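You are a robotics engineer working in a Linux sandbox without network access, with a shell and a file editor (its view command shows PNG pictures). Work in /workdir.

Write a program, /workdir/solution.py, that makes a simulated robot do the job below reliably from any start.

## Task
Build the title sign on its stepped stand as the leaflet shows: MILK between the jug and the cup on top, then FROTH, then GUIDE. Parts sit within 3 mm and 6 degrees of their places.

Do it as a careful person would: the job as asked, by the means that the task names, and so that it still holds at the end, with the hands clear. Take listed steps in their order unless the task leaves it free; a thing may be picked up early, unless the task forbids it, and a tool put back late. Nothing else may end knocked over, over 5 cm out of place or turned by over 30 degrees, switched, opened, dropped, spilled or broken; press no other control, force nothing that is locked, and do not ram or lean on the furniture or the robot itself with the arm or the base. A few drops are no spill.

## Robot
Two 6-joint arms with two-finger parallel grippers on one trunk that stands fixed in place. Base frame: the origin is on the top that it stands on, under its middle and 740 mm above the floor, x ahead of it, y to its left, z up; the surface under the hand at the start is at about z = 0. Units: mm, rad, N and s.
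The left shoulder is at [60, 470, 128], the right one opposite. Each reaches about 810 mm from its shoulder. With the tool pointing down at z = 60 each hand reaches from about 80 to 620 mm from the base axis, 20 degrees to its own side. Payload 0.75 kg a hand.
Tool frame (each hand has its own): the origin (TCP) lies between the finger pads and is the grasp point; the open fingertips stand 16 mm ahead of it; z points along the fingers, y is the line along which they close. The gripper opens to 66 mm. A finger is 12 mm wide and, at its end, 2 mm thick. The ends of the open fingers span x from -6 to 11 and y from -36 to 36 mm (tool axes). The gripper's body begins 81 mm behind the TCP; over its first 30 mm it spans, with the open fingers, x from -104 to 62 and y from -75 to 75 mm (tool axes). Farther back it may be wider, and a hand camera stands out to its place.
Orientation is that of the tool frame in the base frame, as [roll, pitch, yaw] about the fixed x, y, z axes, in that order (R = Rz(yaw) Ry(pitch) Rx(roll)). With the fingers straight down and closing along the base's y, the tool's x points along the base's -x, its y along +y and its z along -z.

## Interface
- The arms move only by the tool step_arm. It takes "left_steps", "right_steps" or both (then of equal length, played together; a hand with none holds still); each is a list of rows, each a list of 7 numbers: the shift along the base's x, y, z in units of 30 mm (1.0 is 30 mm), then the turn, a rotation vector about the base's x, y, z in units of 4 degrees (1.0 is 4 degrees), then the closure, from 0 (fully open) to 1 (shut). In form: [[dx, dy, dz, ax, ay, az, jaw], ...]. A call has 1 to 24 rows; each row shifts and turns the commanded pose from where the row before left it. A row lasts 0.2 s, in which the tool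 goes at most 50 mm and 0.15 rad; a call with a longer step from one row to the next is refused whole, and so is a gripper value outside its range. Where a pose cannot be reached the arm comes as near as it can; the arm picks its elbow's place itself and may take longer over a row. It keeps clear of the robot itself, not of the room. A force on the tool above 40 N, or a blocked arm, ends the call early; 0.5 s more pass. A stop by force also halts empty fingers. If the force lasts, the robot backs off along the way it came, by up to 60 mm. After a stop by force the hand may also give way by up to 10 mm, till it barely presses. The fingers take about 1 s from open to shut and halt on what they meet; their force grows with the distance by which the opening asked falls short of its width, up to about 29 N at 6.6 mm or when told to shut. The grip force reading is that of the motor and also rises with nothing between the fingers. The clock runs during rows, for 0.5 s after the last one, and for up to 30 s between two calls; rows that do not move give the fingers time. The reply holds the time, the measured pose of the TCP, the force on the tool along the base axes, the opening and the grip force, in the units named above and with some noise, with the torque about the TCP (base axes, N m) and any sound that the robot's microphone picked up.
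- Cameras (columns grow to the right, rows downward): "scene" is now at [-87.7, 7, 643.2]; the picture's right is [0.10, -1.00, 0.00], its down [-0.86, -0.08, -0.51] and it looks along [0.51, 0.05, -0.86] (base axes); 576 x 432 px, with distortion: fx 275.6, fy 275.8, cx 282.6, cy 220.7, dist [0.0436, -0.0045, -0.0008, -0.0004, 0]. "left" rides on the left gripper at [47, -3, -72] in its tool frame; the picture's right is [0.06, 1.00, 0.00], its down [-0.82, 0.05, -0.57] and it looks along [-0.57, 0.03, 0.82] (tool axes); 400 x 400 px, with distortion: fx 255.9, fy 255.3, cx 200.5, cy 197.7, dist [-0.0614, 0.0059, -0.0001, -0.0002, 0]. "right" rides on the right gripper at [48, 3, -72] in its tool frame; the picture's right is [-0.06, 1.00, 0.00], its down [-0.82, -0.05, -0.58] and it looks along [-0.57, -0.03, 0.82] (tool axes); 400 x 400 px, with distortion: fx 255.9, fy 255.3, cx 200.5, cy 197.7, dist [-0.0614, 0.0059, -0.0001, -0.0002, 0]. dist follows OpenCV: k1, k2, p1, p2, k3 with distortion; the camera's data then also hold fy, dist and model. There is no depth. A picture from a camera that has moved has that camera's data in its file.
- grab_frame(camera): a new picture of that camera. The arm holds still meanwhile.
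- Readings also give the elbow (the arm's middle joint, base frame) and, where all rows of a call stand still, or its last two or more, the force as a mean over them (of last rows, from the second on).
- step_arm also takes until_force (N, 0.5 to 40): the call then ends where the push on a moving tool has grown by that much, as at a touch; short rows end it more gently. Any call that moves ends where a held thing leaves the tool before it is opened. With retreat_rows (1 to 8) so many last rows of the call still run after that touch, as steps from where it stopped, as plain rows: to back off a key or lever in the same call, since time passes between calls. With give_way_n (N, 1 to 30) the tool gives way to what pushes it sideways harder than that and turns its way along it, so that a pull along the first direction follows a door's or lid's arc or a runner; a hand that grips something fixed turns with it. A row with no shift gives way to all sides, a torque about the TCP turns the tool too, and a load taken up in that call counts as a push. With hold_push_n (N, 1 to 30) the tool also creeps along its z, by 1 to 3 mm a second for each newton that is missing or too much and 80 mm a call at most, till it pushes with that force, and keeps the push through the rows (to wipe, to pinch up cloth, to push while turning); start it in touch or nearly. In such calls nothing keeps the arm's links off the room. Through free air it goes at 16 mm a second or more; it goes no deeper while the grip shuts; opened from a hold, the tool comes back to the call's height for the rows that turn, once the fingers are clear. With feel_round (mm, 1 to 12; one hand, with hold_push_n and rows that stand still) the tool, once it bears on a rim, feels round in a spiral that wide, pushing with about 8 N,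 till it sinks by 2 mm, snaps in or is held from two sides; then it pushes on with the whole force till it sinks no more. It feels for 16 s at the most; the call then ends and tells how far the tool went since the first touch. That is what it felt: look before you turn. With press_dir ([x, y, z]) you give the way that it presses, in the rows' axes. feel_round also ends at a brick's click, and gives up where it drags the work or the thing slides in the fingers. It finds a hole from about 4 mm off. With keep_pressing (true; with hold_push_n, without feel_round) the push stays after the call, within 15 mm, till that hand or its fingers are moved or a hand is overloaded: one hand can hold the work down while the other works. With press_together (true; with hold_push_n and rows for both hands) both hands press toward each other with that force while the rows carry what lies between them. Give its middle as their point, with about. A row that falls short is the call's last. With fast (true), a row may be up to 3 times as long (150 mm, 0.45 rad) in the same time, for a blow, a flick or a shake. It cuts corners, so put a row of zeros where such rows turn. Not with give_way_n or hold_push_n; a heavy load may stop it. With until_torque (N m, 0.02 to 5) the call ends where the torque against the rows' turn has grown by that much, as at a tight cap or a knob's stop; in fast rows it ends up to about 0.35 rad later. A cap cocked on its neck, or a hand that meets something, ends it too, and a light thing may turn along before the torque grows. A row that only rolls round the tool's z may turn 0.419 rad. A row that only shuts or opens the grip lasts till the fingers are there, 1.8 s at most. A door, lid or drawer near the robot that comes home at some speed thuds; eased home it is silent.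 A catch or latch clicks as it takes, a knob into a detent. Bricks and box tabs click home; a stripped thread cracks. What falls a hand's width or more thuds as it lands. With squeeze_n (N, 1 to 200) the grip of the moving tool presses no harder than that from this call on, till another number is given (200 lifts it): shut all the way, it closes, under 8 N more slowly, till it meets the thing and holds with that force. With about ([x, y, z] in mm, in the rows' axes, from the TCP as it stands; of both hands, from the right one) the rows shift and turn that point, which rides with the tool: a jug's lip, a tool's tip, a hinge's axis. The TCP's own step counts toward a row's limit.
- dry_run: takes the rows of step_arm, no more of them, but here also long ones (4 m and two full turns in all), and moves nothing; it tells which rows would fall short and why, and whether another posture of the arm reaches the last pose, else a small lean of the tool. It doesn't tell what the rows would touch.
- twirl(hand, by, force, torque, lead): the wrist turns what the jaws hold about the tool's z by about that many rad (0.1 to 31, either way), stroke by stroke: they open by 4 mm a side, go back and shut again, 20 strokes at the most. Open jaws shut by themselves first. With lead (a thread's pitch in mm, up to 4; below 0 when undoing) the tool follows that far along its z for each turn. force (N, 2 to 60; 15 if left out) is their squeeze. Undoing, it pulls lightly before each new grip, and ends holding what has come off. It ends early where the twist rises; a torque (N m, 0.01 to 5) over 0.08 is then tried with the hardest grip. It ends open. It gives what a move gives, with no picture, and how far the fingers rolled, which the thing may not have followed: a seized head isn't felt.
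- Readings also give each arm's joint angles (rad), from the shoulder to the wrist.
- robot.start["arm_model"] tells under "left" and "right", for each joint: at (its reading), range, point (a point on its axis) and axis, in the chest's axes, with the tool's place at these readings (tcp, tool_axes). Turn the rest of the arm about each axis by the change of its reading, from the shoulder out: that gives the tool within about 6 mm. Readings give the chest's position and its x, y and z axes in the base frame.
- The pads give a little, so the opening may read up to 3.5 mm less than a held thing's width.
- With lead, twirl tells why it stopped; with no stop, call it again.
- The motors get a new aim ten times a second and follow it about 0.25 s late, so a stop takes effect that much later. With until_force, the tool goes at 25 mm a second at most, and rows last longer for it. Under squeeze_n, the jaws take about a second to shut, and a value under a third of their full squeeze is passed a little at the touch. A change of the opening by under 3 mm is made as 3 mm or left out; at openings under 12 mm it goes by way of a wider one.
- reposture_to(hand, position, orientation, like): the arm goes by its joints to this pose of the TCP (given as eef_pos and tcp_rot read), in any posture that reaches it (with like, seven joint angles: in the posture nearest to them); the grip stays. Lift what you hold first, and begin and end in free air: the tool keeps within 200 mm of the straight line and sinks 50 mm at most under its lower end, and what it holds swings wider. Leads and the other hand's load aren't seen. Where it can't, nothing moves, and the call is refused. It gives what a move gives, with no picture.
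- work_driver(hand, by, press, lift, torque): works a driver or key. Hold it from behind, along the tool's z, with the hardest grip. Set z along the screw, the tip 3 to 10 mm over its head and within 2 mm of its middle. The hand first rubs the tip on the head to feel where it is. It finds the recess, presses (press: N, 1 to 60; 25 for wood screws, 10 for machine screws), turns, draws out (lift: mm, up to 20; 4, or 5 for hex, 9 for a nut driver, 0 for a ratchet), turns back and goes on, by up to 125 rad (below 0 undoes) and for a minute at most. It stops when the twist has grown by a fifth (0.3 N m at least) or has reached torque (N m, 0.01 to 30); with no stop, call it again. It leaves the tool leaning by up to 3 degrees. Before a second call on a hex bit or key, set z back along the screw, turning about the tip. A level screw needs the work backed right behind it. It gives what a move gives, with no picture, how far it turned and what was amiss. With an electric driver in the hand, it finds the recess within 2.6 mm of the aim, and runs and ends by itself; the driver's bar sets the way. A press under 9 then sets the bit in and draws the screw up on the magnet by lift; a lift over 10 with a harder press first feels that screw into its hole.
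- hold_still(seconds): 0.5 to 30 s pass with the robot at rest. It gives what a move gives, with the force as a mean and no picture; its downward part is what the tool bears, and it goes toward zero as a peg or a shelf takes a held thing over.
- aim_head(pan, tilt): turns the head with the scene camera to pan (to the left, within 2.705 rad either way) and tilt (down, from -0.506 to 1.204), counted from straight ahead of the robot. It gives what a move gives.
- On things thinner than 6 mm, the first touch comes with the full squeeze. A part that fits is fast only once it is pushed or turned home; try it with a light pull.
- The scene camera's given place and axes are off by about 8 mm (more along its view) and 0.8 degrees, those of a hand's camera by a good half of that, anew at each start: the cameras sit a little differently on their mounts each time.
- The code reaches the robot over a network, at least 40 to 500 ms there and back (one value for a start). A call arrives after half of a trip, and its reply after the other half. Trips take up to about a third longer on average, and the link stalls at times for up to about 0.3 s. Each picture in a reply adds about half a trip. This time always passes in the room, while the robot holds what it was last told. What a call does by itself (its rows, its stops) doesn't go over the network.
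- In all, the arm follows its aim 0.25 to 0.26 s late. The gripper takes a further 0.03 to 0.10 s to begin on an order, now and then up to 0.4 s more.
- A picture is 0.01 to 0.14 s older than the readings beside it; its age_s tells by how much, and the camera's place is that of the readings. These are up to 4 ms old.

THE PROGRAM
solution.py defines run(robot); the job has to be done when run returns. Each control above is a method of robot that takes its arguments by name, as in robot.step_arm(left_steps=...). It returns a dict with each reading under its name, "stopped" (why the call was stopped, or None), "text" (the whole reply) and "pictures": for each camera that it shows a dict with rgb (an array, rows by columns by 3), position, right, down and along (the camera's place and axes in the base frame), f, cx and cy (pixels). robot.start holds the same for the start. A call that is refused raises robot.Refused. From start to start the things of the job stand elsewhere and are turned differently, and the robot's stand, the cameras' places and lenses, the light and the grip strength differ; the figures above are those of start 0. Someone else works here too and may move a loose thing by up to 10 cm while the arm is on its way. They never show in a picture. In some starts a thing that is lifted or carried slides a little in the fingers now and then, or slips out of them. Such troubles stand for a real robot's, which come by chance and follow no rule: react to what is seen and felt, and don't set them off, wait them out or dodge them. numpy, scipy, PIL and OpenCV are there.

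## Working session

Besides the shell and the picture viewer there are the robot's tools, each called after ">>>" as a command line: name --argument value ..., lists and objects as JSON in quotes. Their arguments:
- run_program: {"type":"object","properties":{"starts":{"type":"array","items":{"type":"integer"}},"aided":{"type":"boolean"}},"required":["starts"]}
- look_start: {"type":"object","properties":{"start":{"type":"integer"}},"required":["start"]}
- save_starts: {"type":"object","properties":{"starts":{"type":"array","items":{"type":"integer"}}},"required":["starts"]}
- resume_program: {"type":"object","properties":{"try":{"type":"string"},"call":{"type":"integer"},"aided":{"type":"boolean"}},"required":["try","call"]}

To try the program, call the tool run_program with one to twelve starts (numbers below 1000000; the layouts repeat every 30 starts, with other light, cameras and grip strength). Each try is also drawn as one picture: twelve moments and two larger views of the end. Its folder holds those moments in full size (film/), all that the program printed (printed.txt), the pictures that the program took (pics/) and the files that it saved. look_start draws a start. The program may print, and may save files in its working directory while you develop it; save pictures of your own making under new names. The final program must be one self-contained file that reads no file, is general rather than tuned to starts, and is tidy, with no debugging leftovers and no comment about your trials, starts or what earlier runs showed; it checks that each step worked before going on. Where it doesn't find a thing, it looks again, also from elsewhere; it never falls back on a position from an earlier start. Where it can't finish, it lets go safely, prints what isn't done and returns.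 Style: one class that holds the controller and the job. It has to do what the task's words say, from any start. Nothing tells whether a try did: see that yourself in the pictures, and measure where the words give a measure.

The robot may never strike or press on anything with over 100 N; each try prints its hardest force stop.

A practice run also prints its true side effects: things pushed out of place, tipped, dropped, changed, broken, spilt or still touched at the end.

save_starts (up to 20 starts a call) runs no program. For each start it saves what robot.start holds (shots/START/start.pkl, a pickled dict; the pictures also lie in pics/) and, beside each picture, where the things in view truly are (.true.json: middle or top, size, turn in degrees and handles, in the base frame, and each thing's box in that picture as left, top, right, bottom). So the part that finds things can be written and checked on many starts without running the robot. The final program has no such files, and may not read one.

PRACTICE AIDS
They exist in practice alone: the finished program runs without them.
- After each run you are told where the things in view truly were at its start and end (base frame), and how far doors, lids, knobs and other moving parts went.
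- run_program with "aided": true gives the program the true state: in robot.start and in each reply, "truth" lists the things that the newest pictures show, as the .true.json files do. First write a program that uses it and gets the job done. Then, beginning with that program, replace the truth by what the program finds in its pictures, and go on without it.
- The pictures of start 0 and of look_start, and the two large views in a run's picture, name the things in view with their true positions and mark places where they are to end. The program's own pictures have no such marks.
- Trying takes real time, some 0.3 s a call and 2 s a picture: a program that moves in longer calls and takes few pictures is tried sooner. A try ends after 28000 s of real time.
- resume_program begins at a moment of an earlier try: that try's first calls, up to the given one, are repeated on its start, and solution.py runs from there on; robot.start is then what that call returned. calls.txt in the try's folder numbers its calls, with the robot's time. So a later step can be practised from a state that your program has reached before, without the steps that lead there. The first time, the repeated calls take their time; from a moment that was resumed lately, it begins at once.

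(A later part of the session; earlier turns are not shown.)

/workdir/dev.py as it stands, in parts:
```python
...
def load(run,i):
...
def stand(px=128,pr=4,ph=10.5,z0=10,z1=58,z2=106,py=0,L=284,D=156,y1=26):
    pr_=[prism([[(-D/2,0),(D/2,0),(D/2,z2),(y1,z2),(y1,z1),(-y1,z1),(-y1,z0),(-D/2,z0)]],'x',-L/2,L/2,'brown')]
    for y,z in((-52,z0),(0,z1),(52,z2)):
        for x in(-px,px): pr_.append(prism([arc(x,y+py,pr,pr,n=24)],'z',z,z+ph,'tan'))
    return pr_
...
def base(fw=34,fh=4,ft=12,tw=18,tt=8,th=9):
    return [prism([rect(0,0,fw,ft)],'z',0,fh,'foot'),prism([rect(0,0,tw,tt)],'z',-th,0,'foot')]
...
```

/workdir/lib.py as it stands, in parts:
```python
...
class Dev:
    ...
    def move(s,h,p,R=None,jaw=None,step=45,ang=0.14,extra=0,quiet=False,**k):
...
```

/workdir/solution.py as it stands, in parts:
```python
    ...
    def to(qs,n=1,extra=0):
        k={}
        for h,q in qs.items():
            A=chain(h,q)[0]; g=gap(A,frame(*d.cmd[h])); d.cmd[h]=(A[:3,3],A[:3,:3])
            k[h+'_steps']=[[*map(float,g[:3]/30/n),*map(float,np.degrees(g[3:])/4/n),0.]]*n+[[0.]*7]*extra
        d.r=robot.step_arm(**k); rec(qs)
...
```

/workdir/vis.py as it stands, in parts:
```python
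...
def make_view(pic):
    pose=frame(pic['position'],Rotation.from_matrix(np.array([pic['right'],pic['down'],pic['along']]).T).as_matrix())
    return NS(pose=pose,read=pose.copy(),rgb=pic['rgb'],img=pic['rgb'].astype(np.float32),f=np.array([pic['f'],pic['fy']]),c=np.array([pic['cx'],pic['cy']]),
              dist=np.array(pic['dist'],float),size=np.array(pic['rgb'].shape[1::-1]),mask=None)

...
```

View /workdir/tmp/a.png

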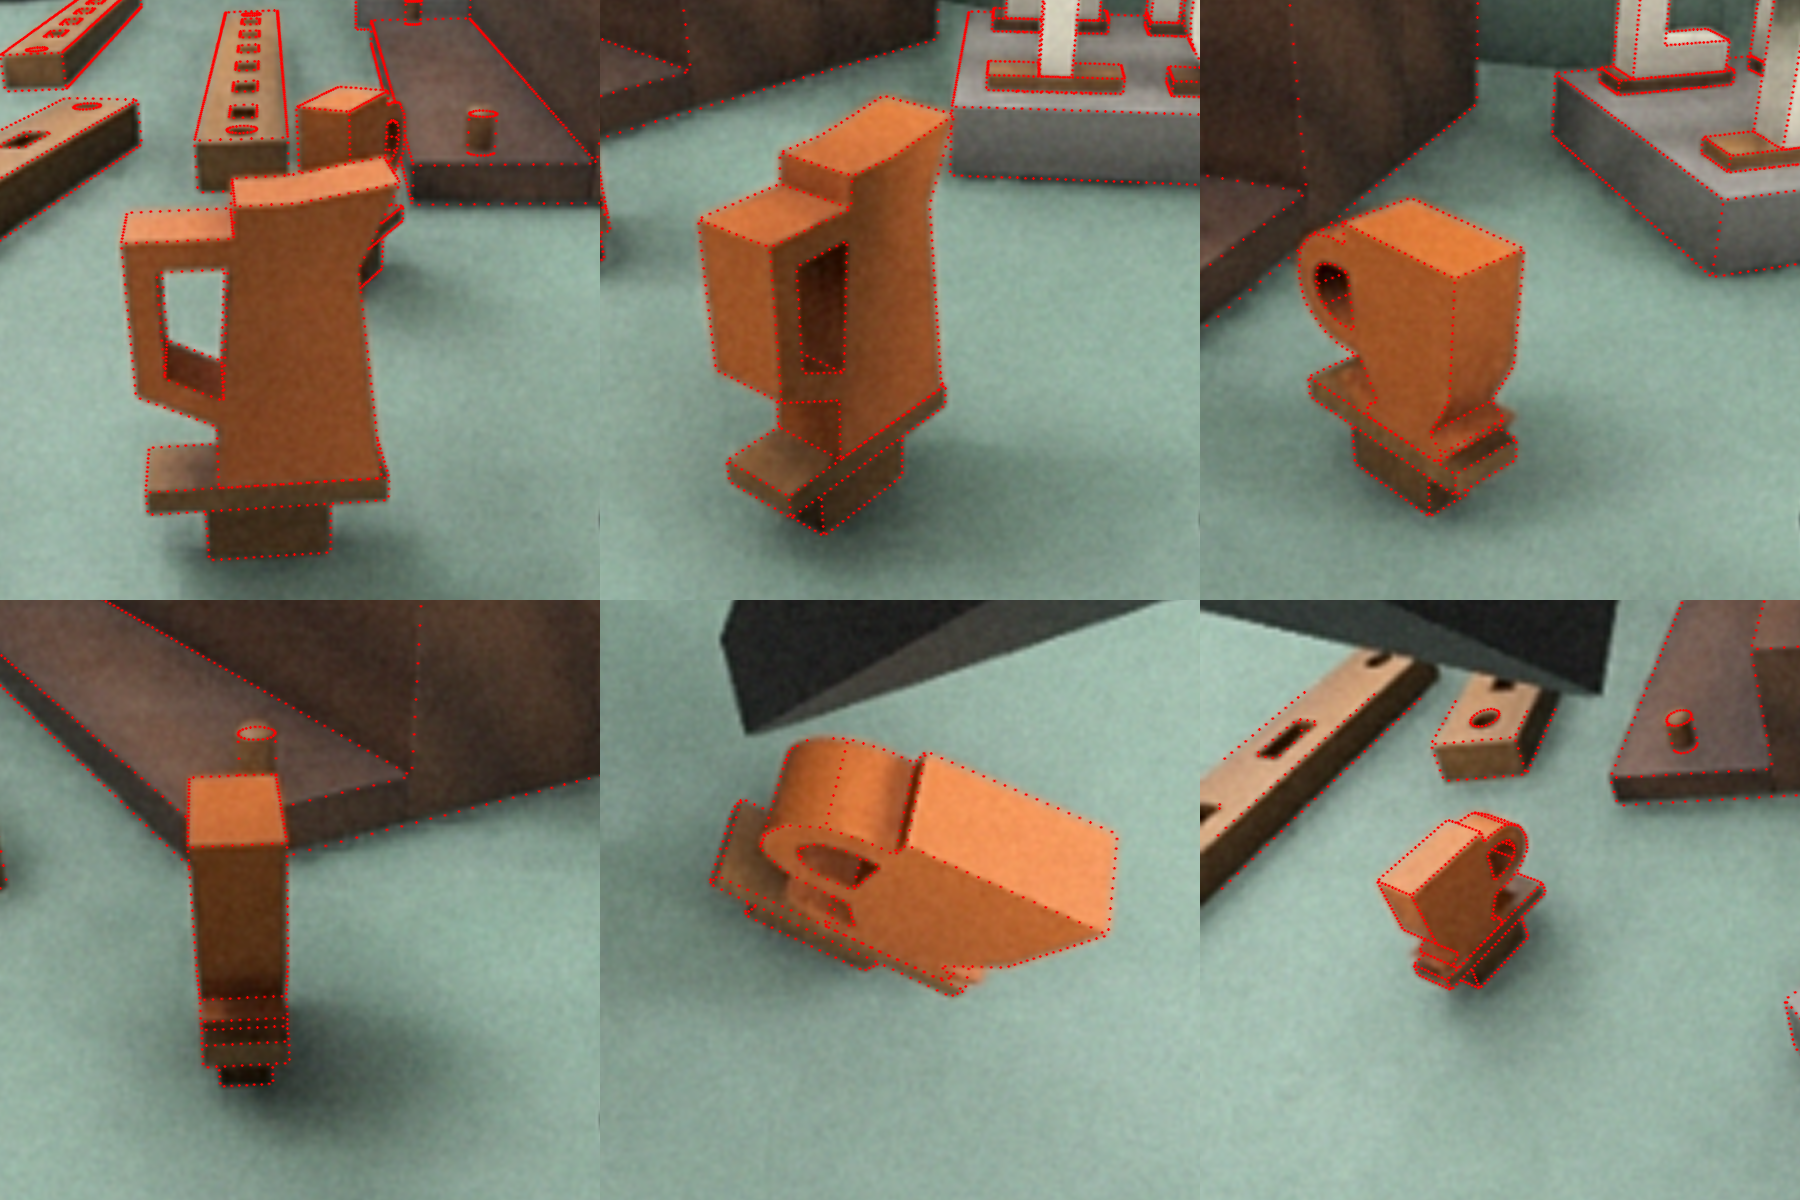

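```bash
mkdir -p /workdir/src && cd /workdir/src && cat > a_geometry.py <<'EOF'
"""Builds the MILK / FROTH / GUIDE sign on its stepped stand.

The head camera gives a rough map of the table. The hand cameras refine it by
fitting the edges of known shapes, and the same fits calibrate the arms. Each
part is looked at before it is taken, in the hand, and after it is put down.

Lengths are in mm. A pose is a 4 x 4 matrix. A part's x runs to the reader's
right, its y away from the reader and its z up.
"""
from itertools import product
from types import SimpleNamespace as Record

import cv2
import numpy as np
from scipy.optimize import least_squares
from scipy.spatial.transform import Rotation

DEG = np.pi / 180


# ---------------------------------------------------------------- poses

def unit(v):
    return v / np.maximum(np.linalg.norm(v, axis=-1, keepdims=True), 1e-9)


def rot(vector):
    return cv2.Rodrigues(np.array(vector, float))[0]


def frame(place=(0, 0, 0), axes=None):
    pose = np.eye(4)
    pose[:3, 3] = place
    if axes is not None:
        pose[:3, :3] = axes
    return pose


def turn(x=0, y=0, z=0):
    """A pure turn by a rotation vector in degrees."""
    return frame(axes=rot((x * DEG, y * DEG, z * DEG)))


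def shift(x=0, y=0, z=0):
    return frame((x, y, z))


def level(x, y, z, yaw):
    return shift(x, y, z) @ turn(z=yaw)


def heading(pose):
    return np.arctan2(pose[1, 0], pose[0, 0]) / DEG


def inv(pose):
    return frame(-pose[:3, :3].T @ pose[:3, 3], pose[:3, :3].T)


def apply(pose, points):
    return np.asarray(points) @ pose[:3, :3].T + pose[:3, 3]


def nudge(pose, step):
    """Shifts a pose and turns it about its own origin, in the outer axes."""
    return frame(pose[:3, 3] + step[:3], rot(step[3:]) @ pose[:3, :3])


def gap(to, start):
    """The nudge that takes start to `to`."""
    spin = Rotation.from_matrix(to[:3, :3] @ start[:3, :3].T).as_rotvec()
    return np.r_[to[:3, 3] - start[:3, 3], spin]


def apart(a, b):
    """Distance and angle (degrees) between two poses."""
    step = gap(a, b)
    return np.linalg.norm(step[:3]), np.linalg.norm(step[3:]) / DEG


def spread(pose, place, angle):
    """Covariance of a nudge, from deviations (mm, degrees) in the pose's axes."""
    axes = np.kron(np.eye(2), pose[:3, :3])
    sigma = np.r_[np.broadcast_to(place, 3), np.broadcast_to(angle, 3) * DEG]
    return axes * sigma ** 2 @ axes.T


def lattice(*axes):
    return np.stack(np.meshgrid(*axes, indexing='ij'), -1).reshape(-1, len(axes))


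def steps(reach, step):
    count = int(round(reach / step))
    return np.arange(-count, count + 1) * float(step)


EOF
cat > b_shapes.py <<'EOF'
# ---------------------------------------------------------------- shapes

def rect(u, v, width, height):
    return [(u + a * width / 2, v + b * height / 2)
            for a, b in ((-1, -1), (1, -1), (1, 1), (-1, 1))]


def arc(u, v, a, b, start=0, end=360, count=16):
    t = np.linspace(start, end, count, endpoint=abs(end - start) < 360) * DEG
    return list(zip(u + a * np.cos(t), v + b * np.sin(t)))


def mirrored(half, middle=()):
    return half + list(middle) + [(-x, z) for x, z in half[::-1]]


FOOT, TAB, THICK = 4, 10.5, 12
RAIL_HEIGHT, RACK_HEIGHT, PEG_X, SLOT_PITCH = 16, 18, 128, 41
STEP_SEATS = ((47, 104), (-5, 58), (-57, 12))
ROWS = (('jug', 'M', 'I', 'L', 'K', 'cup'), tuple('FROTH'), tuple('GUIDE'))
GLYPHS = {
    'D': [[(-15, 42), (-15, 0)] + arc(-2, 21, 17, 21, -90, 90, 11),
          [(-7, 34), (-7, 8)] + arc(-2, 21, 9, 13, -90, 90, 11)],
    'E': [[(-13, 42), (-13, 0), (14, 0), (14, 8), (-5, 8), (-5, 17), (10, 17),
           (10, 25), (-5, 25), (-5, 34), (14, 34), (14, 42)]],
    'F': [[(-13, 42), (-13, 0), (-5, 0), (-5, 17), (10, 17), (10, 25), (-5, 25),
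           (-5, 34), (14, 34), (14, 42)]],
    'G': [arc(0, 21, 16.3, 21, 47, 316, 17)
          + [(16, 8), (16, 23), (1, 23), (1, 15), (7.4, 15)]
          + arc(0, 21, 8, 13.2, 320, 47, 15)],
    'H': [mirrored([(7, 17), (7, 0), (15, 0), (15, 42), (7, 42), (7, 25)])],
    'I': [mirrored([(9, 0), (9, 8), (4, 8), (4, 34), (9, 34), (9, 42)])],
    'K': [[(-15, 0), (-7, 0), (-7, 14.2), (-3.3, 17), (7.3, 0), (16.8, 0), (2.2, 24),
           (16.4, 42), (6.4, 42), (-7, 26.3), (-7, 42), (-15, 42)]],
    'L': [[(-13, 0), (14, 0), (14, 8), (-5, 8), (-5, 42), (-13, 42)]],
    'M': [mirrored([(1.8, 8), (9, 24.5), (9, 0), (17, 0), (17, 42), (8, 42)], [(0, 24)])],
    'O': [arc(0, 21, 16.2, 21, count=24), arc(0, 21, 8, 13.2, count=20)],
    'R': [[(-15, 42), (-15, 0), (-7, 0), (-7, 16.4), (-2.3, 16.4), (6.5, 0), (15.8, 0),
           (6.5, 17.6)] + arc(1.1, 29.2, 13.2, 12.8, -50, 90, 8),
          [(-7, 34.1), (-7, 24.3)] + arc(1.1, 29.2, 4.9, 4.9, -90, 90, 8)],
    'T': [mirrored([(4, 0), (4, 34), (15, 34), (15, 42)])],
    'U': [[(-15, 42)] + arc(0, 14.7, 15, 14.7, 180, 360, 13) + [(15, 42), (7, 42)]
          + arc(0, 14.7, 7, 6.9, 360, 180, 9) + [(-7, 42)]],
    'jug': [[(-16, 0), (7, 0), (6.6, 10), (17, 15), (17, 36), (3, 36), (2.7, 40),
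             (-4.8, 40), (-17.3, 42), (-12.3, 31)],
            [(4, 32), (12.8, 32), (12.9, 17.5), (5.5, 13.7)]],
    'cup': [[(-14, 0), (2, 0), (4, 2.5), (-0.4, 3.7), (3, 9.7), (8, 9.5), (12, 10.7),
             (15.8, 13.8), (16.8, 18), (15.8, 22.2), (12.5, 25.8), (8, 27), (5, 27),
             (5, 30), (-17, 30), (-16, 12), (-11.7, 3.7), (-16, 2.5)],
            [(4.6, 23), (8, 23), (11.6, 21.4), (12.7, 18), (11.4, 15), (8, 13.5),
             (4.1, 13.7)]],
}
PRISM_AXES = {'x': np.eye(3)[[1, 2, 0]], 'y': np.eye(3)[[0, 2, 1]], 'z': np.eye(3)}


def prism(loops, axis, start, end, paint):
    """An outline with holes, drawn out along an axis."""
    rings = []
    for number, loop in enumerate(loops):
        a = np.array(loop, float)
        b = np.roll(a, -1, 0)
        anticlockwise = np.sum(a[:, 0] * b[:, 1] - a[:, 1] * b[:, 0]) > 0
        rings.append(a if anticlockwise == (number == 0) else a[::-1])
    a = np.vstack(rings)
    return Record(rings=rings, a=a, b=np.vstack([np.roll(r, -1, 0) for r in rings]),
                  axes=PRISM_AXES[axis], paint=paint,
                  low=np.r_[a.min(0), start], high=np.r_[a.max(0), end])


def inside(solid, points):
    """Which points of the prism's plane lie on its material."""
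    a, b = solid.a, solid.b
    u, v = points[:, :1], points[:, 1:2]
    rise = np.where(b[:, 1] == a[:, 1], 1e-9, b[:, 1] - a[:, 1])
    crossing = a[:, 0] + (v - a[:, 1]) * (b[:, 0] - a[:, 0]) / rise
    return (((a[:, 1] > v) != (b[:, 1] > v)) & (u < crossing)).sum(1) % 2 == 1


SHARP, HOLLOW, ROUNDED = range(3)


def make_shape(prisms, spacing, boxes=None):
    """Samples the edges of a set of prisms, and boxes them for clearance tests."""
    rows = []

    def add(solid, p, q, normal_a, normal_b, kind):
        length = np.linalg.norm(q - p)
        count = max(1, int(round(length / spacing - 0.01)))
        for t in (np.arange(count) + 0.5) / count:
            vectors = np.array([p + t * (q - p), (q - p) / length, normal_a, normal_b])
            rows.append(np.r_[(vectors @ solid.axes).ravel(), kind, length / count])

    for solid in prisms:
        start, end = solid.low[2], solid.high[2]
        for ring in solid.rings:
            way = unit(np.roll(ring, -1, 0) - ring)
            normal = np.c_[way[:, 1], -way[:, 0], np.zeros(len(way))]
            for i, (p, q) in enumerate(zip(ring, np.roll(ring, -1, 0))):
                for depth, facing in ((start, -1), (end, 1)):
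                    add(solid, np.r_[p, depth], np.r_[q, depth], normal[i],
                        (0, 0, facing), SHARP)
                convex = way[i - 1, 0] * way[i, 1] > way[i - 1, 1] * way[i, 0]
                smooth = way[i - 1] @ way[i] > 0.85
                if convex or not smooth:
                    add(solid, np.r_[p, start], np.r_[p, end], normal[i - 1], normal[i],
                        ROUNDED if smooth else SHARP if convex else HOLLOW)
    rows = np.array(rows)
    if boxes is None:
        boxes = [(solid.low @ solid.axes, solid.high @ solid.axes) for solid in prisms]
    boxes = np.array(boxes, float)
    low, high = boxes[:, 0].min(0), boxes[:, 1].max(0)
    return Record(prisms=prisms, points=rows[:, :3], ways=rows[:, 3:6],
                  normal_a=rows[:, 6:9], normal_b=rows[:, 9:12], kind=rows[:, 12],
                  span=rows[:, 13], boxes=boxes, low=low, high=high, middle=(low + high) / 2,
                  radius=np.linalg.norm(high - low) / 2)


def piece_shape(name):
    loops = [[(x, z + FOOT) for x, z in loop] for loop in GLYPHS[name]]
    half = THICK / 2
    return make_shape([prism(loops, 'y', -half, half, 'white' if len(name) == 1 else 'orange'),
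                       prism([rect(0, 0, 34, THICK)], 'z', 0, FOOT, 'tan'),
                       prism([rect(0, 0, 18, 8)], 'z', -TAB, 0, 'tan')], 1.5)


def slot_x(index, count):
    return (index - (count - 1) / 2) * SLOT_PITCH


def rail_shape(count):
    holes = [rect(slot_x(i, count), 0, 19, 9) for i in range(count)]
    holes += [arc(x, 0, 4.7, 4.7) for x in (-PEG_X, PEG_X)]
    return make_shape([prism([rect(0, 0, 280, 27.8)] + holes, 'z', 0.3, RAIL_HEIGHT, 'tan')], 2.5)


RACK_SEATS = [((i - 1.5) * 46, y) for y in (28, -28) for i in range(4)]


def rack_shape():
    holes = [rect(x, y, 20.6, 10.2) for x, y in RACK_SEATS]
    return make_shape([prism([rect(0, 0, 188, 92)] + holes, 'z', 0, RACK_HEIGHT, 'grey')], 3)


def stand_shape():
    side = [(-78, 0.3), (78, 0.3), (78, 103.8), (26, 103.8), (26, 57.8), (-26, 57.8),
            (-26, 11.8), (-78, 11.8)]
    prisms = [prism([side], 'x', -142, 142, 'brown')]
    boxes = [((-142, front, 0), (142, 78, top)) for front, top in ((26, 104), (-26, 58), (-78, 12))]
    for (y, z), x in product(STEP_SEATS, (-PEG_X, PEG_X)):
        prisms.append(prism([arc(x, y, 4, 4)], 'z', z, z + 11.3, 'tan'))
        boxes.append(((x - 4, y - 4, z), (x + 4, y + 4, z + 14)))
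    return make_shape(prisms, 3, boxes)


SHAPES = {name: piece_shape(name) for name in GLYPHS}
SHAPES.update(rail5=rail_shape(5), rail6=rail_shape(6), rack=rack_shape(), stand=stand_shape())


def make_thing(kind, pose, parent=None):
    """A thing on the map. It is carried along when its parent is moved."""
    return Record(kind=kind, shape=SHAPES[kind], pose=pose, parent=parent, state=None)


def ancestry(thing):
    while thing is not None:
        yield thing
        thing = thing.parent


def among(thing, things):
    return any(thing is other for other in things)


def middle(thing):
    return apply(thing.pose, thing.shape.middle)


EOF
cat > c_vision.py <<'EOF'
# ---------------------------------------------------------------- cameras

def make_view(picture):
    axes = np.array([picture['right'], picture['down'], picture['along']]).T
    rgb = np.ascontiguousarray(picture['rgb'])
    return Record(pose=frame(picture['position'], Rotation.from_matrix(axes).as_matrix()),
                  parent=None, rgb=rgb, image=rgb.astype(np.float32),
                  focal=np.array([picture['f'], picture['fy']]),
                  centre=np.array([picture['cx'], picture['cy']]),
                  lens=np.array(picture['dist'], float), size=np.array(rgb.shape[1::-1]),
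                  mask=np.zeros(rgb.shape[:2], np.uint8), edge_maps=None)


def project(view, points, pose=None):
    """Pixels and depths of points."""
    local = apply(inv(view.pose if pose is None else pose), points)
    depth = np.maximum(local[..., 2], 1.0)
    x, y = local[..., 0] / depth, local[..., 1] / depth
    k1, k2, p1, p2 = view.lens[:4]
    r2 = np.minimum(x * x + y * y, 2.5)
    gain = 1 + r2 * (k1 + k2 * r2)
    u = x * gain + 2 * p1 * x * y + p2 * (r2 + 2 * np.minimum(x * x, 2.5))
    v = y * gain + 2 * p2 * x * y + p1 * (r2 + 2 * np.minimum(y * y, 2.5))
    return np.stack([u, v], -1) * view.focal + view.centre, local[..., 2]


def pixel_rates(view, points, normals):
    """How fast the points' images move along the normals as the points move."""
    local = apply(inv(view.pose), points)
    x, y = local[:, 0] / local[:, 2], local[:, 1] / local[:, 2]
    r2 = x * x + y * y
    k1, k2 = view.lens[:2]
    gain, scaled = 1 + r2 * (k1 + k2 * r2), normals * view.focal
    radial = (scaled[:, 0] * x + scaled[:, 1] * y) * 2 * (k1 + 2 * k2 * r2)
    a, b = scaled[:, 0] * gain + radial * x, scaled[:, 1] * gain + radial * y
    return np.c_[a, b, -a * x - b * y] / local[:, 2:] @ view.pose[:3, :3].T


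def on_plane(view, pixels, height):
    """Where the rays through pixels meet a level plane."""
    matrix = np.diag(np.r_[view.focal, 1])
    matrix[:2, 2] = view.centre
    flat = cv2.undistortPoints(np.array(pixels, float).reshape(-1, 1, 2), matrix, view.lens)
    rays = np.c_[flat[:, 0], np.ones(len(flat))] @ view.pose[:3, :3].T
    eye = view.pose[:3, 3]
    return eye + rays * ((height - eye[2]) / np.minimum(rays[:, 2:], -1e-3))


def in_sight(view, pixels, depths, margin=4):
    ok = (depths > 15) & ((pixels > margin) & (pixels < view.size - 1 - margin)).all(-1)
    return ok & (pick(view.mask, pixels) == 0)


def pick(image, pixels):
    """The image's values at the nearest pixels."""
    u = np.clip(pixels[..., 0] + 0.5, 0, image.shape[1] - 1).astype(int)
    v = np.clip(pixels[..., 1] + 0.5, 0, image.shape[0] - 1).astype(int)
    return image[v, u]


def hidden(eye, points, things):
    """Which points lie behind any of the things."""
    out = np.zeros(len(points), bool)
    way = unit(points - eye)
    ends = points - 0.8 * way
    for thing in things:
        offset = middle(thing) - eye
        near = np.flatnonzero(offset @ offset - (way @ offset) ** 2 < thing.shape.radius ** 2)
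        if not len(near):
            continue
        back = inv(thing.pose)
        own_eye, own_ends = apply(back, eye), apply(back, ends[near])
        for solid in thing.shape.prisms:
            start = solid.axes @ own_eye
            ray = own_ends @ solid.axes.T - start
            ray[np.abs(ray) < 1e-9] = 1e-9
            ta, tb = (solid.low + 0.02 - start) / ray, (solid.high - 0.02 - start) / ray
            enter = np.maximum(np.minimum(ta, tb).max(1), 0)
            leave = np.minimum(np.maximum(ta, tb).min(1), 1)
            i = np.flatnonzero((enter < leave) & ~out[near])
            if not len(i):
                continue
            p = start[:2] + enter[i, None] * ray[i, :2]
            r = (leave - enter)[i, None] * ray[i, :2]
            side = solid.b - solid.a
            dx, dy = solid.a[:, 0] - p[:, :1], solid.a[:, 1] - p[:, 1:]
            cross = r[:, :1] * side[:, 1] - r[:, 1:] * side[:, 0]
            cross[np.abs(cross) < 1e-12] = 1e-12
            t = (dx * side[:, 1] - dy * side[:, 0]) / cross
            s = (dx * r[:, 1:] - dy * r[:, :1]) / cross
            out[near[i]] = ((t > 0) & (t < 1) & (s >= 0) & (s <= 1)).any(1) | inside(solid, p + r / 2)
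    return out


def image_normals(view, points, ways):
    """Pixels of edge points, the edges' normals there and pixels per mm of edge."""
    pixels = project(view, points)[0]
    along = (project(view, points + 0.5 * ways)[0] - pixels) * 2
    return pixels, unit(along[:, ::-1] * (-1, 1)), np.linalg.norm(along, axis=1)


def visible_edges(view, things, blockers, spacing=3.0):
    """Points on the things' edges that the view should show, a few pixels apart."""
    eye, parts = view.pose[:3, 3], []
    for number, thing in enumerate(things):
        shape = thing.shape
        sight = unit(apply(inv(thing.pose), eye) - shape.points)
        a, b = (shape.normal_a * sight).sum(1), (shape.normal_b * sight).sum(1)
        faces = np.where(shape.kind == SHARP, np.maximum(a, b), np.minimum(a, b)) > 0.02
        points = apply(thing.pose, shape.points)
        i = np.flatnonzero(np.where(shape.kind == ROUNDED, a * b < 0, faces)
                           & in_sight(view, *project(view, points)))
        pixels, normals, scale = image_normals(view, points[i], shape.ways[i] @ thing.pose[:3, :3].T)
        count = np.floor(np.cumsum(np.minimum(scale * shape.span[i] / spacing, 1)))
        keep = np.diff(count, prepend=0) > 0
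        parts.append(np.c_[np.full(len(i), number), shape.points[i], points[i], pixels, normals,
                           (a * b < 0)[i]][keep])
    rows = np.vstack(parts)
    rows = rows[~hidden(eye, rows[:, 4:7], blockers)]
    return Record(owner=rows[:, 0].astype(int), local=rows[:, 1:4], points=rows[:, 4:7],
                  pixels=rows[:, 7:9], normals=rows[:, 9:11], outline=rows[:, 11] > 0)


def find_edges(view, pixels, normals, reach, keep=3):
    """Offsets and strengths of the strongest colour steps along each normal."""
    offsets = steps(reach + 1.5, 0.5)
    sideways = normals[:, ::-1] * (1, -1)
    spots = (pixels[:, None, None] + offsets[:, None, None] * normals[:, None, None]
             + steps(1, 1)[:, None] * sideways[:, None, None])
    spots = spots.reshape(len(pixels), -1, 2).astype(np.float32)
    strip = cv2.remap(view.image, spots[..., 0], spots[..., 1], cv2.INTER_CUBIC,
                      borderMode=cv2.BORDER_REPLICATE).reshape(len(pixels), -1, 3, 3).mean(2)
    slope = np.linalg.norm(strip[:, 4:] + strip[:, 3:-1] - strip[:, 1:-3] - strip[:, :-4], axis=2) / 3
    a, b, c = slope[:, :-2], slope[:, 1:-1], slope[:, 2:]
    peaks = np.where((b >= a) & (b > c), b, 0)
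    places = offsets[3:-3] + np.clip(0.25 * (a - c) / np.minimum(a - 2 * b + c, -1e-6), -0.5, 0.5)
    best = np.argsort(-peaks, 1)[:, :keep]
    return np.take_along_axis(places, best, 1), np.take_along_axis(peaks, best, 1)


def edge_weights(misses, strengths, scale):
    """For each edge point, the weight and the miss of its best matching step."""
    quality = np.clip((strengths - 4) / 16, 0, 1) * np.sqrt(strengths / np.maximum(strengths[:, :1], 1))
    weights = quality / (1 + (misses / scale) ** 2) ** 2
    best = weights.argmax(1)[:, None]
    return np.take_along_axis(weights, best, 1)[:, 0], np.take_along_axis(misses, best, 1)[:, 0]


def agreement(view, things, blockers):
    """For each thing, how well its edges show (0 to 1) and how many points tell."""
    edges = visible_edges(view, things, blockers)
    counts = np.bincount(edges.owner, minlength=len(things))
    if not counts.any():
        return np.zeros(len(things)), counts
    weights = edge_weights(*find_edges(view, edges.pixels, edges.normals, 2.5), 1.2)[0]
    return np.bincount(edges.owner, weights, len(things)) / np.maximum(counts, 1), counts


def fit(view, things, blockers, movers, covariance, reaches, start=None):
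    """Nudges the movers (things, or the view) till the things' edges match the picture.

    Returns the nudges and their covariance; the prior is zero with `covariance`.
    """
    everyone = [view] + list(blockers) + [t for t in things if not among(t, blockers)]
    rest = {id(t): t.pose for t in everyone + list(movers)}
    column = {id(m): 6 * i for i, m in enumerate(movers)}

    def arrange(nudges):
        motions = {id(m): nudge(rest[id(m)], nudges[column[id(m)]:][:6]) @ inv(rest[id(m)])
                   for m in movers}
        for thing in everyone:
            thing.pose = rest[id(thing)]
            for link in ancestry(thing):
                if id(link) in motions:
                    thing.pose = motions[id(link)] @ thing.pose

    prior = normal = np.linalg.inv(covariance)
    nudges = np.zeros(len(prior)) if start is None else start.copy()
    arrange(nudges)
    for reach in reaches:
        edges = visible_edges(view, things, blockers)
        if len(edges.owner) < 5:
            break
        offsets, strengths = find_edges(view, edges.pixels, edges.normals, reach)
        rates = pixel_rates(view, edges.points, edges.normals)
        slopes = np.zeros((len(rates), len(prior)))
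        for number, thing in enumerate(things):
            own = edges.owner == number
            for link, sign in [(view, -1)] + [(link, 1) for link in ancestry(thing)]:
                if id(link) in column:
                    lever = np.cross(edges.points[own] - link.pose[:3, 3], rates[own])
                    slopes[own, column[id(link)]:column[id(link)] + 6] += sign * np.c_[rates[own], lever]
        change = np.zeros(len(prior))
        for round_ in range(6):
            scale = max(0.5, reach * 0.6 ** (round_ + 1))
            weights, misses = edge_weights(offsets - (slopes @ change)[:, None], strengths, scale)
            weighted = slopes.T * (weights / (2 * scale) ** 2)
            normal = prior + weighted @ slopes
            change += np.linalg.solve(normal, weighted @ misses - prior @ (nudges + change))
        nudges += change
        arrange(nudges)
    return nudges, np.linalg.inv(normal)


def edge_maps(view):
    """How much each pixel looks like an edge, for eight directions of its normal."""
    if view.edge_maps is None:
        soft = cv2.GaussianBlur(np.sqrt(view.image + 8), (0, 0), 1.0)
        gx, gy = cv2.Sobel(soft, -1, 1, 0), cv2.Sobel(soft, -1, 0, 1)
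        xx, xy, yy = (gx * gx).sum(2), (gx * gy).sum(2), (gy * gy).sum(2)
        maps = []
        for angle in np.arange(8) * np.pi / 8:
            c, s = np.cos(angle), np.sin(angle)
            across = np.sqrt(np.maximum(c * c * xx + 2 * c * s * xy + s * s * yy, 0))
            along = np.sqrt(np.maximum(s * s * xx - 2 * c * s * xy + c * c * yy, 0))
            strength = np.tanh(np.maximum(across - 1.5 * along - 0.5, 0) / 4).astype(np.float32)
            strength[view.mask > 0] = 0.15
            strength = cv2.GaussianBlur(strength, (0, 0), 1.5)
            strength[[0, -1]] = strength[:, [0, -1]] = 0.15
            maps.append(strength)
        view.edge_maps = np.stack(maps, -1)
    return view.edge_maps


def edge_support(view, pixels, normals):
    """Mean edge likeness of sets of pixels (sets by points by 2) with the given normals."""
    direction = np.round(np.arctan2(normals[:, 1], normals[:, 0]) / np.pi * 8).astype(int) % 8
    u, v = np.moveaxis(np.clip(pixels + 0.5, 0, view.size - 1).astype(int), -1, 0)
    return edge_maps(view)[v, u, direction].mean(-1)


def camera_guesses(view, things, span, count=4):
    """Likely camera poses, when the picture may be up to `span` pixels off the map."""
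    edges = visible_edges(view, things, things, 8)
    if len(edges.owner) < 10:
        return []
    distance = np.median(project(view, edges.points)[1])
    slides, found = lattice(steps(span, 2), steps(span, 2)), []
    for roll, zoom in product(steps(span / 6, 1.5), steps(span / 450, 0.04)):
        pose = view.pose @ shift(z=zoom * distance) @ turn(z=roll)
        pixels = project(view, edges.points, pose)[0]
        support = edge_support(view, pixels + slides[:, None], edges.normals @ rot((0, 0, roll * DEG))[:2, :2])
        du, dv = slides[support.argmax()] / view.focal / 1.1
        found.append((support.max(), pose @ frame(axes=rot((dv, -du, 0)))))
    return [pose for _, pose in sorted(found, key=lambda item: -item[0])[:count]]


def level_guesses(view, things, blockers, reach, swing, count=4):
    """Likely poses of things[0] (the rest ride on it), slid and turned on a level."""
    lead, rest = things[0], [t.pose for t in things]
    centre = middle(lead)
    step = max(1.5 * np.linalg.norm(centre - view.pose[:3, 3]) / view.focal[0], reach / 25)
    slides = lattice(steps(reach, step), steps(reach, step), [0])
    found = []
    for yaw in steps(swing, min(10, 2 * step / lead.shape.radius / DEG)):
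        motion = frame(centre) @ turn(z=yaw) @ frame(-centre)
        for thing, pose in zip(things, rest):
            thing.pose = motion @ pose
        edges = visible_edges(view, things, things + list(blockers), 3)
        i = np.arange(len(edges.owner))[::len(edges.owner) // 150 + 1]
        if len(i) >= 10:
            pixels = project(view, edges.points[i] + slides[:, None])[0]
            support = edge_support(view, pixels, edges.normals[i])
            found.append((support.max(), frame(slides[support.argmax()]) @ lead.pose))
    for thing, pose in zip(things, rest):
        thing.pose = pose
    return [pose for _, pose in sorted(found, key=lambda item: -item[0])[:count]]


# Outline of one finger in the tool frame, with its inner tip at y = 0.
FINGER_LINES = (((-2.8, 0.25, 13), (-24, 6.14, -45), 16), ((0.75, -0.05, 16), (5.75, -0.02, 16), 5),
                ((8.88, 3.7, 12), (14.3, 15.35, -15), 12))
FINGER_TIP = np.array([(-1.75, 0, 16), (8.25, 0, 16), (8.3, 2.2, 16), (14.3, 15.4, -15),
                       (20, 21, -30), (28, 8, -48), (28, 26, -48), (30, 8, -58), (-27, 6.8, -52),
                       (-29, 7.5, -60), (-27, 26, -55), (-10, 20, -20)])
FINGER_ROOT = np.vstack([FINGER_TIP[5:11], lattice((-22, 25), (8, 60), (-72,))])


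def camera_mount(view, nominal, opening):
    """The camera's true pose in the tool frame, from the outline of the open fingers."""
    points, ways = [], []
    for side, (number, (start, end, count)) in product((1, -1), enumerate(FINGER_LINES)):
        line = (np.linspace(start, end, count) + (0, opening / 2, 0)) * (1, side, 1)
        points.append(line)
        ways.append(np.tile(unit(line[1] - line[0]) * (side if number else -side), (count, 1)))
    points, ways = np.vstack(points), np.vstack(ways)
    view.pose = nominal
    normals = image_normals(view, points, ways)[1]
    shade = cv2.GaussianBlur(np.log(view.image.mean(2) + 15), (0, 0), 1.5)
    slope = np.dstack([cv2.Sobel(shade, -1, 1, 0), cv2.Sobel(shade, -1, 0, 1)])
    slides = lattice(steps(14, 1), steps(10, 1), steps(20, 1.5))
    darkening = (pick(slope, project(view, points - slides[:, None])[0]) * normals).sum(-1)
    change = np.r_[slides[darkening.clip(-1, 1).mean(1).argmin()], 0, 0, 0]
    for reach in (4, 2, 2):
        view.pose = nudge(nominal, change)
        pixels, normals, _ = image_normals(view, points, ways)
        offsets, strengths = find_edges(view, pixels, normals, reach, 1)
        ok = (strengths[:, 0] > 10) & in_sight(view, pixels, 100)
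        found = (pixels + offsets * normals)[ok]

        def misses(step):
            seen = project(view, points[ok], nudge(nominal, step))[0]
            return np.r_[((seen - found) * normals[ok]).sum(1) / 0.3, step / (5, 5, 8, .01, .01, .01)]

        change = least_squares(misses, change, loss='soft_l1', x_scale='jac').x
    return nudge(nominal, change)


def mask_hull(view, points, pose=None):
    """Masks the part of the picture that the points' hull covers."""
    between = [points + (point - points) * share for point in points for share in (0.25, 0.5, 1)]
    pixels = project(view, np.vstack(between), pose)[0].clip(-3000, 3000)
    hull = cv2.convexHull(pixels.round().astype(np.int32))
    cv2.fillConvexPoly(view.mask, hull, 1)
    cv2.polylines(view.mask, [hull], True, 1, 6)


def mask_fingers(view, mount, opening):
    for side, part in product((1, -1), (FINGER_TIP, FINGER_ROOT)):
        mask_hull(view, (part + (0, opening / 2, 0)) * (1, side, 1), mount)


EOF
cat > e_arm.py <<'EOF'
# ---------------------------------------------------------------- arm geometry

SIDES = {'left': 1, 'right': -1}
UPPER_ARM, FOREARM, HAND = np.array([60.0, 0, 300]), 300.0, 200.0
TOOL_AXES = np.array([[0, 0, 1], [0, 1, 0], [-1, 0, 0.0]])
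JOINT_LOW = np.array([-1.2, -1.4, 0.1, -2.2, 0.2, -2.98])
JOINT_HIGH = np.array([2.4, 1.18, 3.0, 2.2, 2.14, 2.98])
FULL_OPENING, FINGERTIP = 66.0, np.array([3.0, 0, 16])
DOWN = turn(y=180)


def shoulder(side):
    return np.array([60.0, 470.0 * side, 128.1])


def chain(side, joints):
    """The tool's pose, and each joint's axis and a point on it."""
    place, axes, ways, points = shoulder(side), np.eye(3), [], []
    links = (((0, 0, -side), 0, (0, 0, 0)), ((0, 1, 0), 0, UPPER_ARM),
             ((0, 1, 0), -np.pi / 2, (0, 0, 0)), ((-side, 0, 0), 0, (FOREARM, 0, 0)),
             ((0, 1, 0), 0, (0, 0, 0)), ((-side, 0, 0), 0, (HAND, 0, 0)))
    for angle, (way, offset, link) in zip(joints, links):
        ways.append(axes @ way)
        points.append(place)
        axes = axes @ rot(np.multiply(way, angle + offset))
        place = place + axes @ link
    return frame(place, axes @ TOOL_AXES), np.array(ways), np.array(points)


def joints_for(side, pose):
    """Elbow-up joint angles for a tool pose; None if it is too far off."""
    wrist = pose[:3, 3] - HAND * pose[:3, 2] - shoulder(side)
    upper, reach = np.linalg.norm(UPPER_ARM), np.linalg.norm(wrist)
    if not 60 < reach < upper + FOREARM - 0.5:
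        return None
    swing = np.arctan2(wrist[1], wrist[0])
    slope = np.arctan2(np.hypot(*wrist[:2]), wrist[2])
    upper_slope = slope - np.arccos((upper ** 2 + reach ** 2 - FOREARM ** 2) / (2 * upper * reach))
    fore_slope = slope + np.arccos((FOREARM ** 2 + reach ** 2 - upper ** 2) / (2 * FOREARM * reach))
    lift = upper_slope - np.arctan2(UPPER_ARM[0], UPPER_ARM[2])
    own = (rot((0, 0, swing)) @ rot((0, fore_slope - np.pi / 2, 0))).T @ pose[:3, :3] @ TOOL_AXES.T
    return np.array([-side * swing, lift, fore_slope - lift, -side * np.arctan2(own[1, 0], -own[2, 0]),
                     np.arccos(np.clip(own[0, 0], -1, 1)), -side * np.arctan2(own[0, 1], own[0, 2])])


# An arm's errors: joint offsets, then nudges of the tool and of the arm's base.
ARM_DOUBT = np.r_[np.array([1.5, 1, 1, 3, 2, 2]) * DEG, [1.5] * 3, [0.4 * DEG] * 3,
                  [3.5] * 3, [0.4 * DEG] * 3]


def mountings(side, errors):
    """The true base and tool, each relative to the one that the readings assume."""
    root = frame(shoulder(side))
    return nudge(root, errors[12:]) @ inv(root), nudge(np.eye(4), errors[6:12])


def error_rates(side, joints, at):
    """How a pose at the place `at`, carried by the tool, changes with the arm's errors."""
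    tool, ways, points = chain(side, joints)
    columns = [np.c_[np.cross(ways, at - points), ways]]
    for axes, origin in ((tool[:3, :3].T, tool[:3, 3]), (np.eye(3), shoulder(side))):
        columns += [np.c_[axes, np.zeros((3, 3))], np.c_[np.cross(axes, at - origin), axes]]
    return np.vstack(columns).T


def dead_band(side, joints):
    """How far each joint's command leads the joint while friction holds it back."""
    wrist = chain(side, joints)[2][4] - shoulder(side)
    return np.array([1.5, 2.4 + 0.021 * np.hypot(*wrist[:2]), 5, 3.5, 3.5, 2]) * 1e-3


def box_points(low, high, spacing):
    axes = [np.linspace(a, b, max(2, int(np.ceil((b - a) / spacing)) + 1)) for a, b in zip(low, high)]
    points = lattice(*axes)
    return points[((points == low) | (points == high)).any(1)]


def finger_points():
    rows = []
    for back in (0, 5, 10, 16, 23, 31, 38, 46, 55, 64):
        low, high = -2 - 0.365 * back, np.interp(back, (0, 31, 46, 64), (8.3, 14.3, 20, 28))
        outer = np.interp(back, (0, 31, 46, 64), (2.5, 15.4, 21, 26))
        rows.append(lattice(np.linspace(low, high, 2 + int(back / 15)), (0.093 * back, outer), (16 - back,)))
    return np.vstack(rows + [box_points((-28, 8, -81), (28, 40, -58), 16)])


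FINGER_POINTS = finger_points()
HAND_POINTS = np.vstack([box_points(*box) for box in (
    ((-25, -75, -111), (25, 75, -81), 15), ((35, -18, -100), (62, 18, -68), 12),
    ((-104, -23, -140), (-30, 23, -90), 18), ((-40, -40, -235), (40, 40, -111), 28))])


def hand_points(opening):
    finger = FINGER_POINTS + (0, opening / 2, 0)
    return np.vstack([finger, finger * (1, -1, 1), HAND_POINTS])


def clearance(points, things):
    """The least distance from the points to the things' boxes; negative inside one."""
    least = 100.0
    for thing in things:
        local = apply(inv(thing.pose), points)
        local = local[((local > thing.shape.low - least) & (local < thing.shape.high + least)).all(1)]
        if len(local):
            low, high = thing.shape.boxes[:, 0, None], thing.shape.boxes[:, 1, None]
            beyond = np.maximum(low - local, local - high)
            distance = np.linalg.norm(np.maximum(beyond, 0), axis=2) + np.minimum(beyond.max(2), 0)
            least = min(least, distance.min())
            if least < 0:
                break
    return least


EOF
cat a_geometry.py b_shapes.py c_vision.py e_arm.py > ../core.py; cd ..; time python3 -c "
from core import *
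import pickle
for c in pickle.load(open('tmp/cams.pkl','rb'))[::7]:
    h=c['hand']; q=np.delete(c['read'][h+'_joint angles'],2); print((joints_for(SIDES[h],c['tool'])-q).round(4))
print(len(hand_points(20)), {k:len(s.points) for k,s in SHAPES.items()})
"
```

```text
[ 0.0005 -0.0015  0.0017  0.0001  0.0002  0.001 ]
[ 0.0003 -0.0014  0.0002 -0.0002 -0.0008  0.0011]
[ 0.0025 -0.0007  0.0012 -0.0024  0.0024  0.0072]
[ 0.0013 -0.0021  0.0021 -0.0023  0.0005  0.0017]
[ 0.0011 -0.0016  0.0022 -0.0008 -0.0002  0.0007]
[-0.0007 -0.0011  0.0023 -0.001  -0.0008  0.0016]
[-0.0006 -0.0017  0.0025 -0.0022 -0.0016  0.0018]
[ 0.0012 -0.002   0.0016 -0.0004  0.001   0.0011]
[-0.0008 -0.0011  0.0011  0.001   0.0007  0.0004]
582 {'D': 618, 'E': 602, 'F': 534, 'G': 660, 'H': 604, 'I': 508, 'K': 596, 'L': 464, 'M': 660, 'O': 680, 'R': 648, 'T': 486, 'U': 636, 'jug': 592, 'cup': 624, 'rail5': 940, 'rail6': 1012, 'rack': 912, 'stand': 1678}
real	0m0.736s
user	0m0.730s
sys	0m0.087s
```

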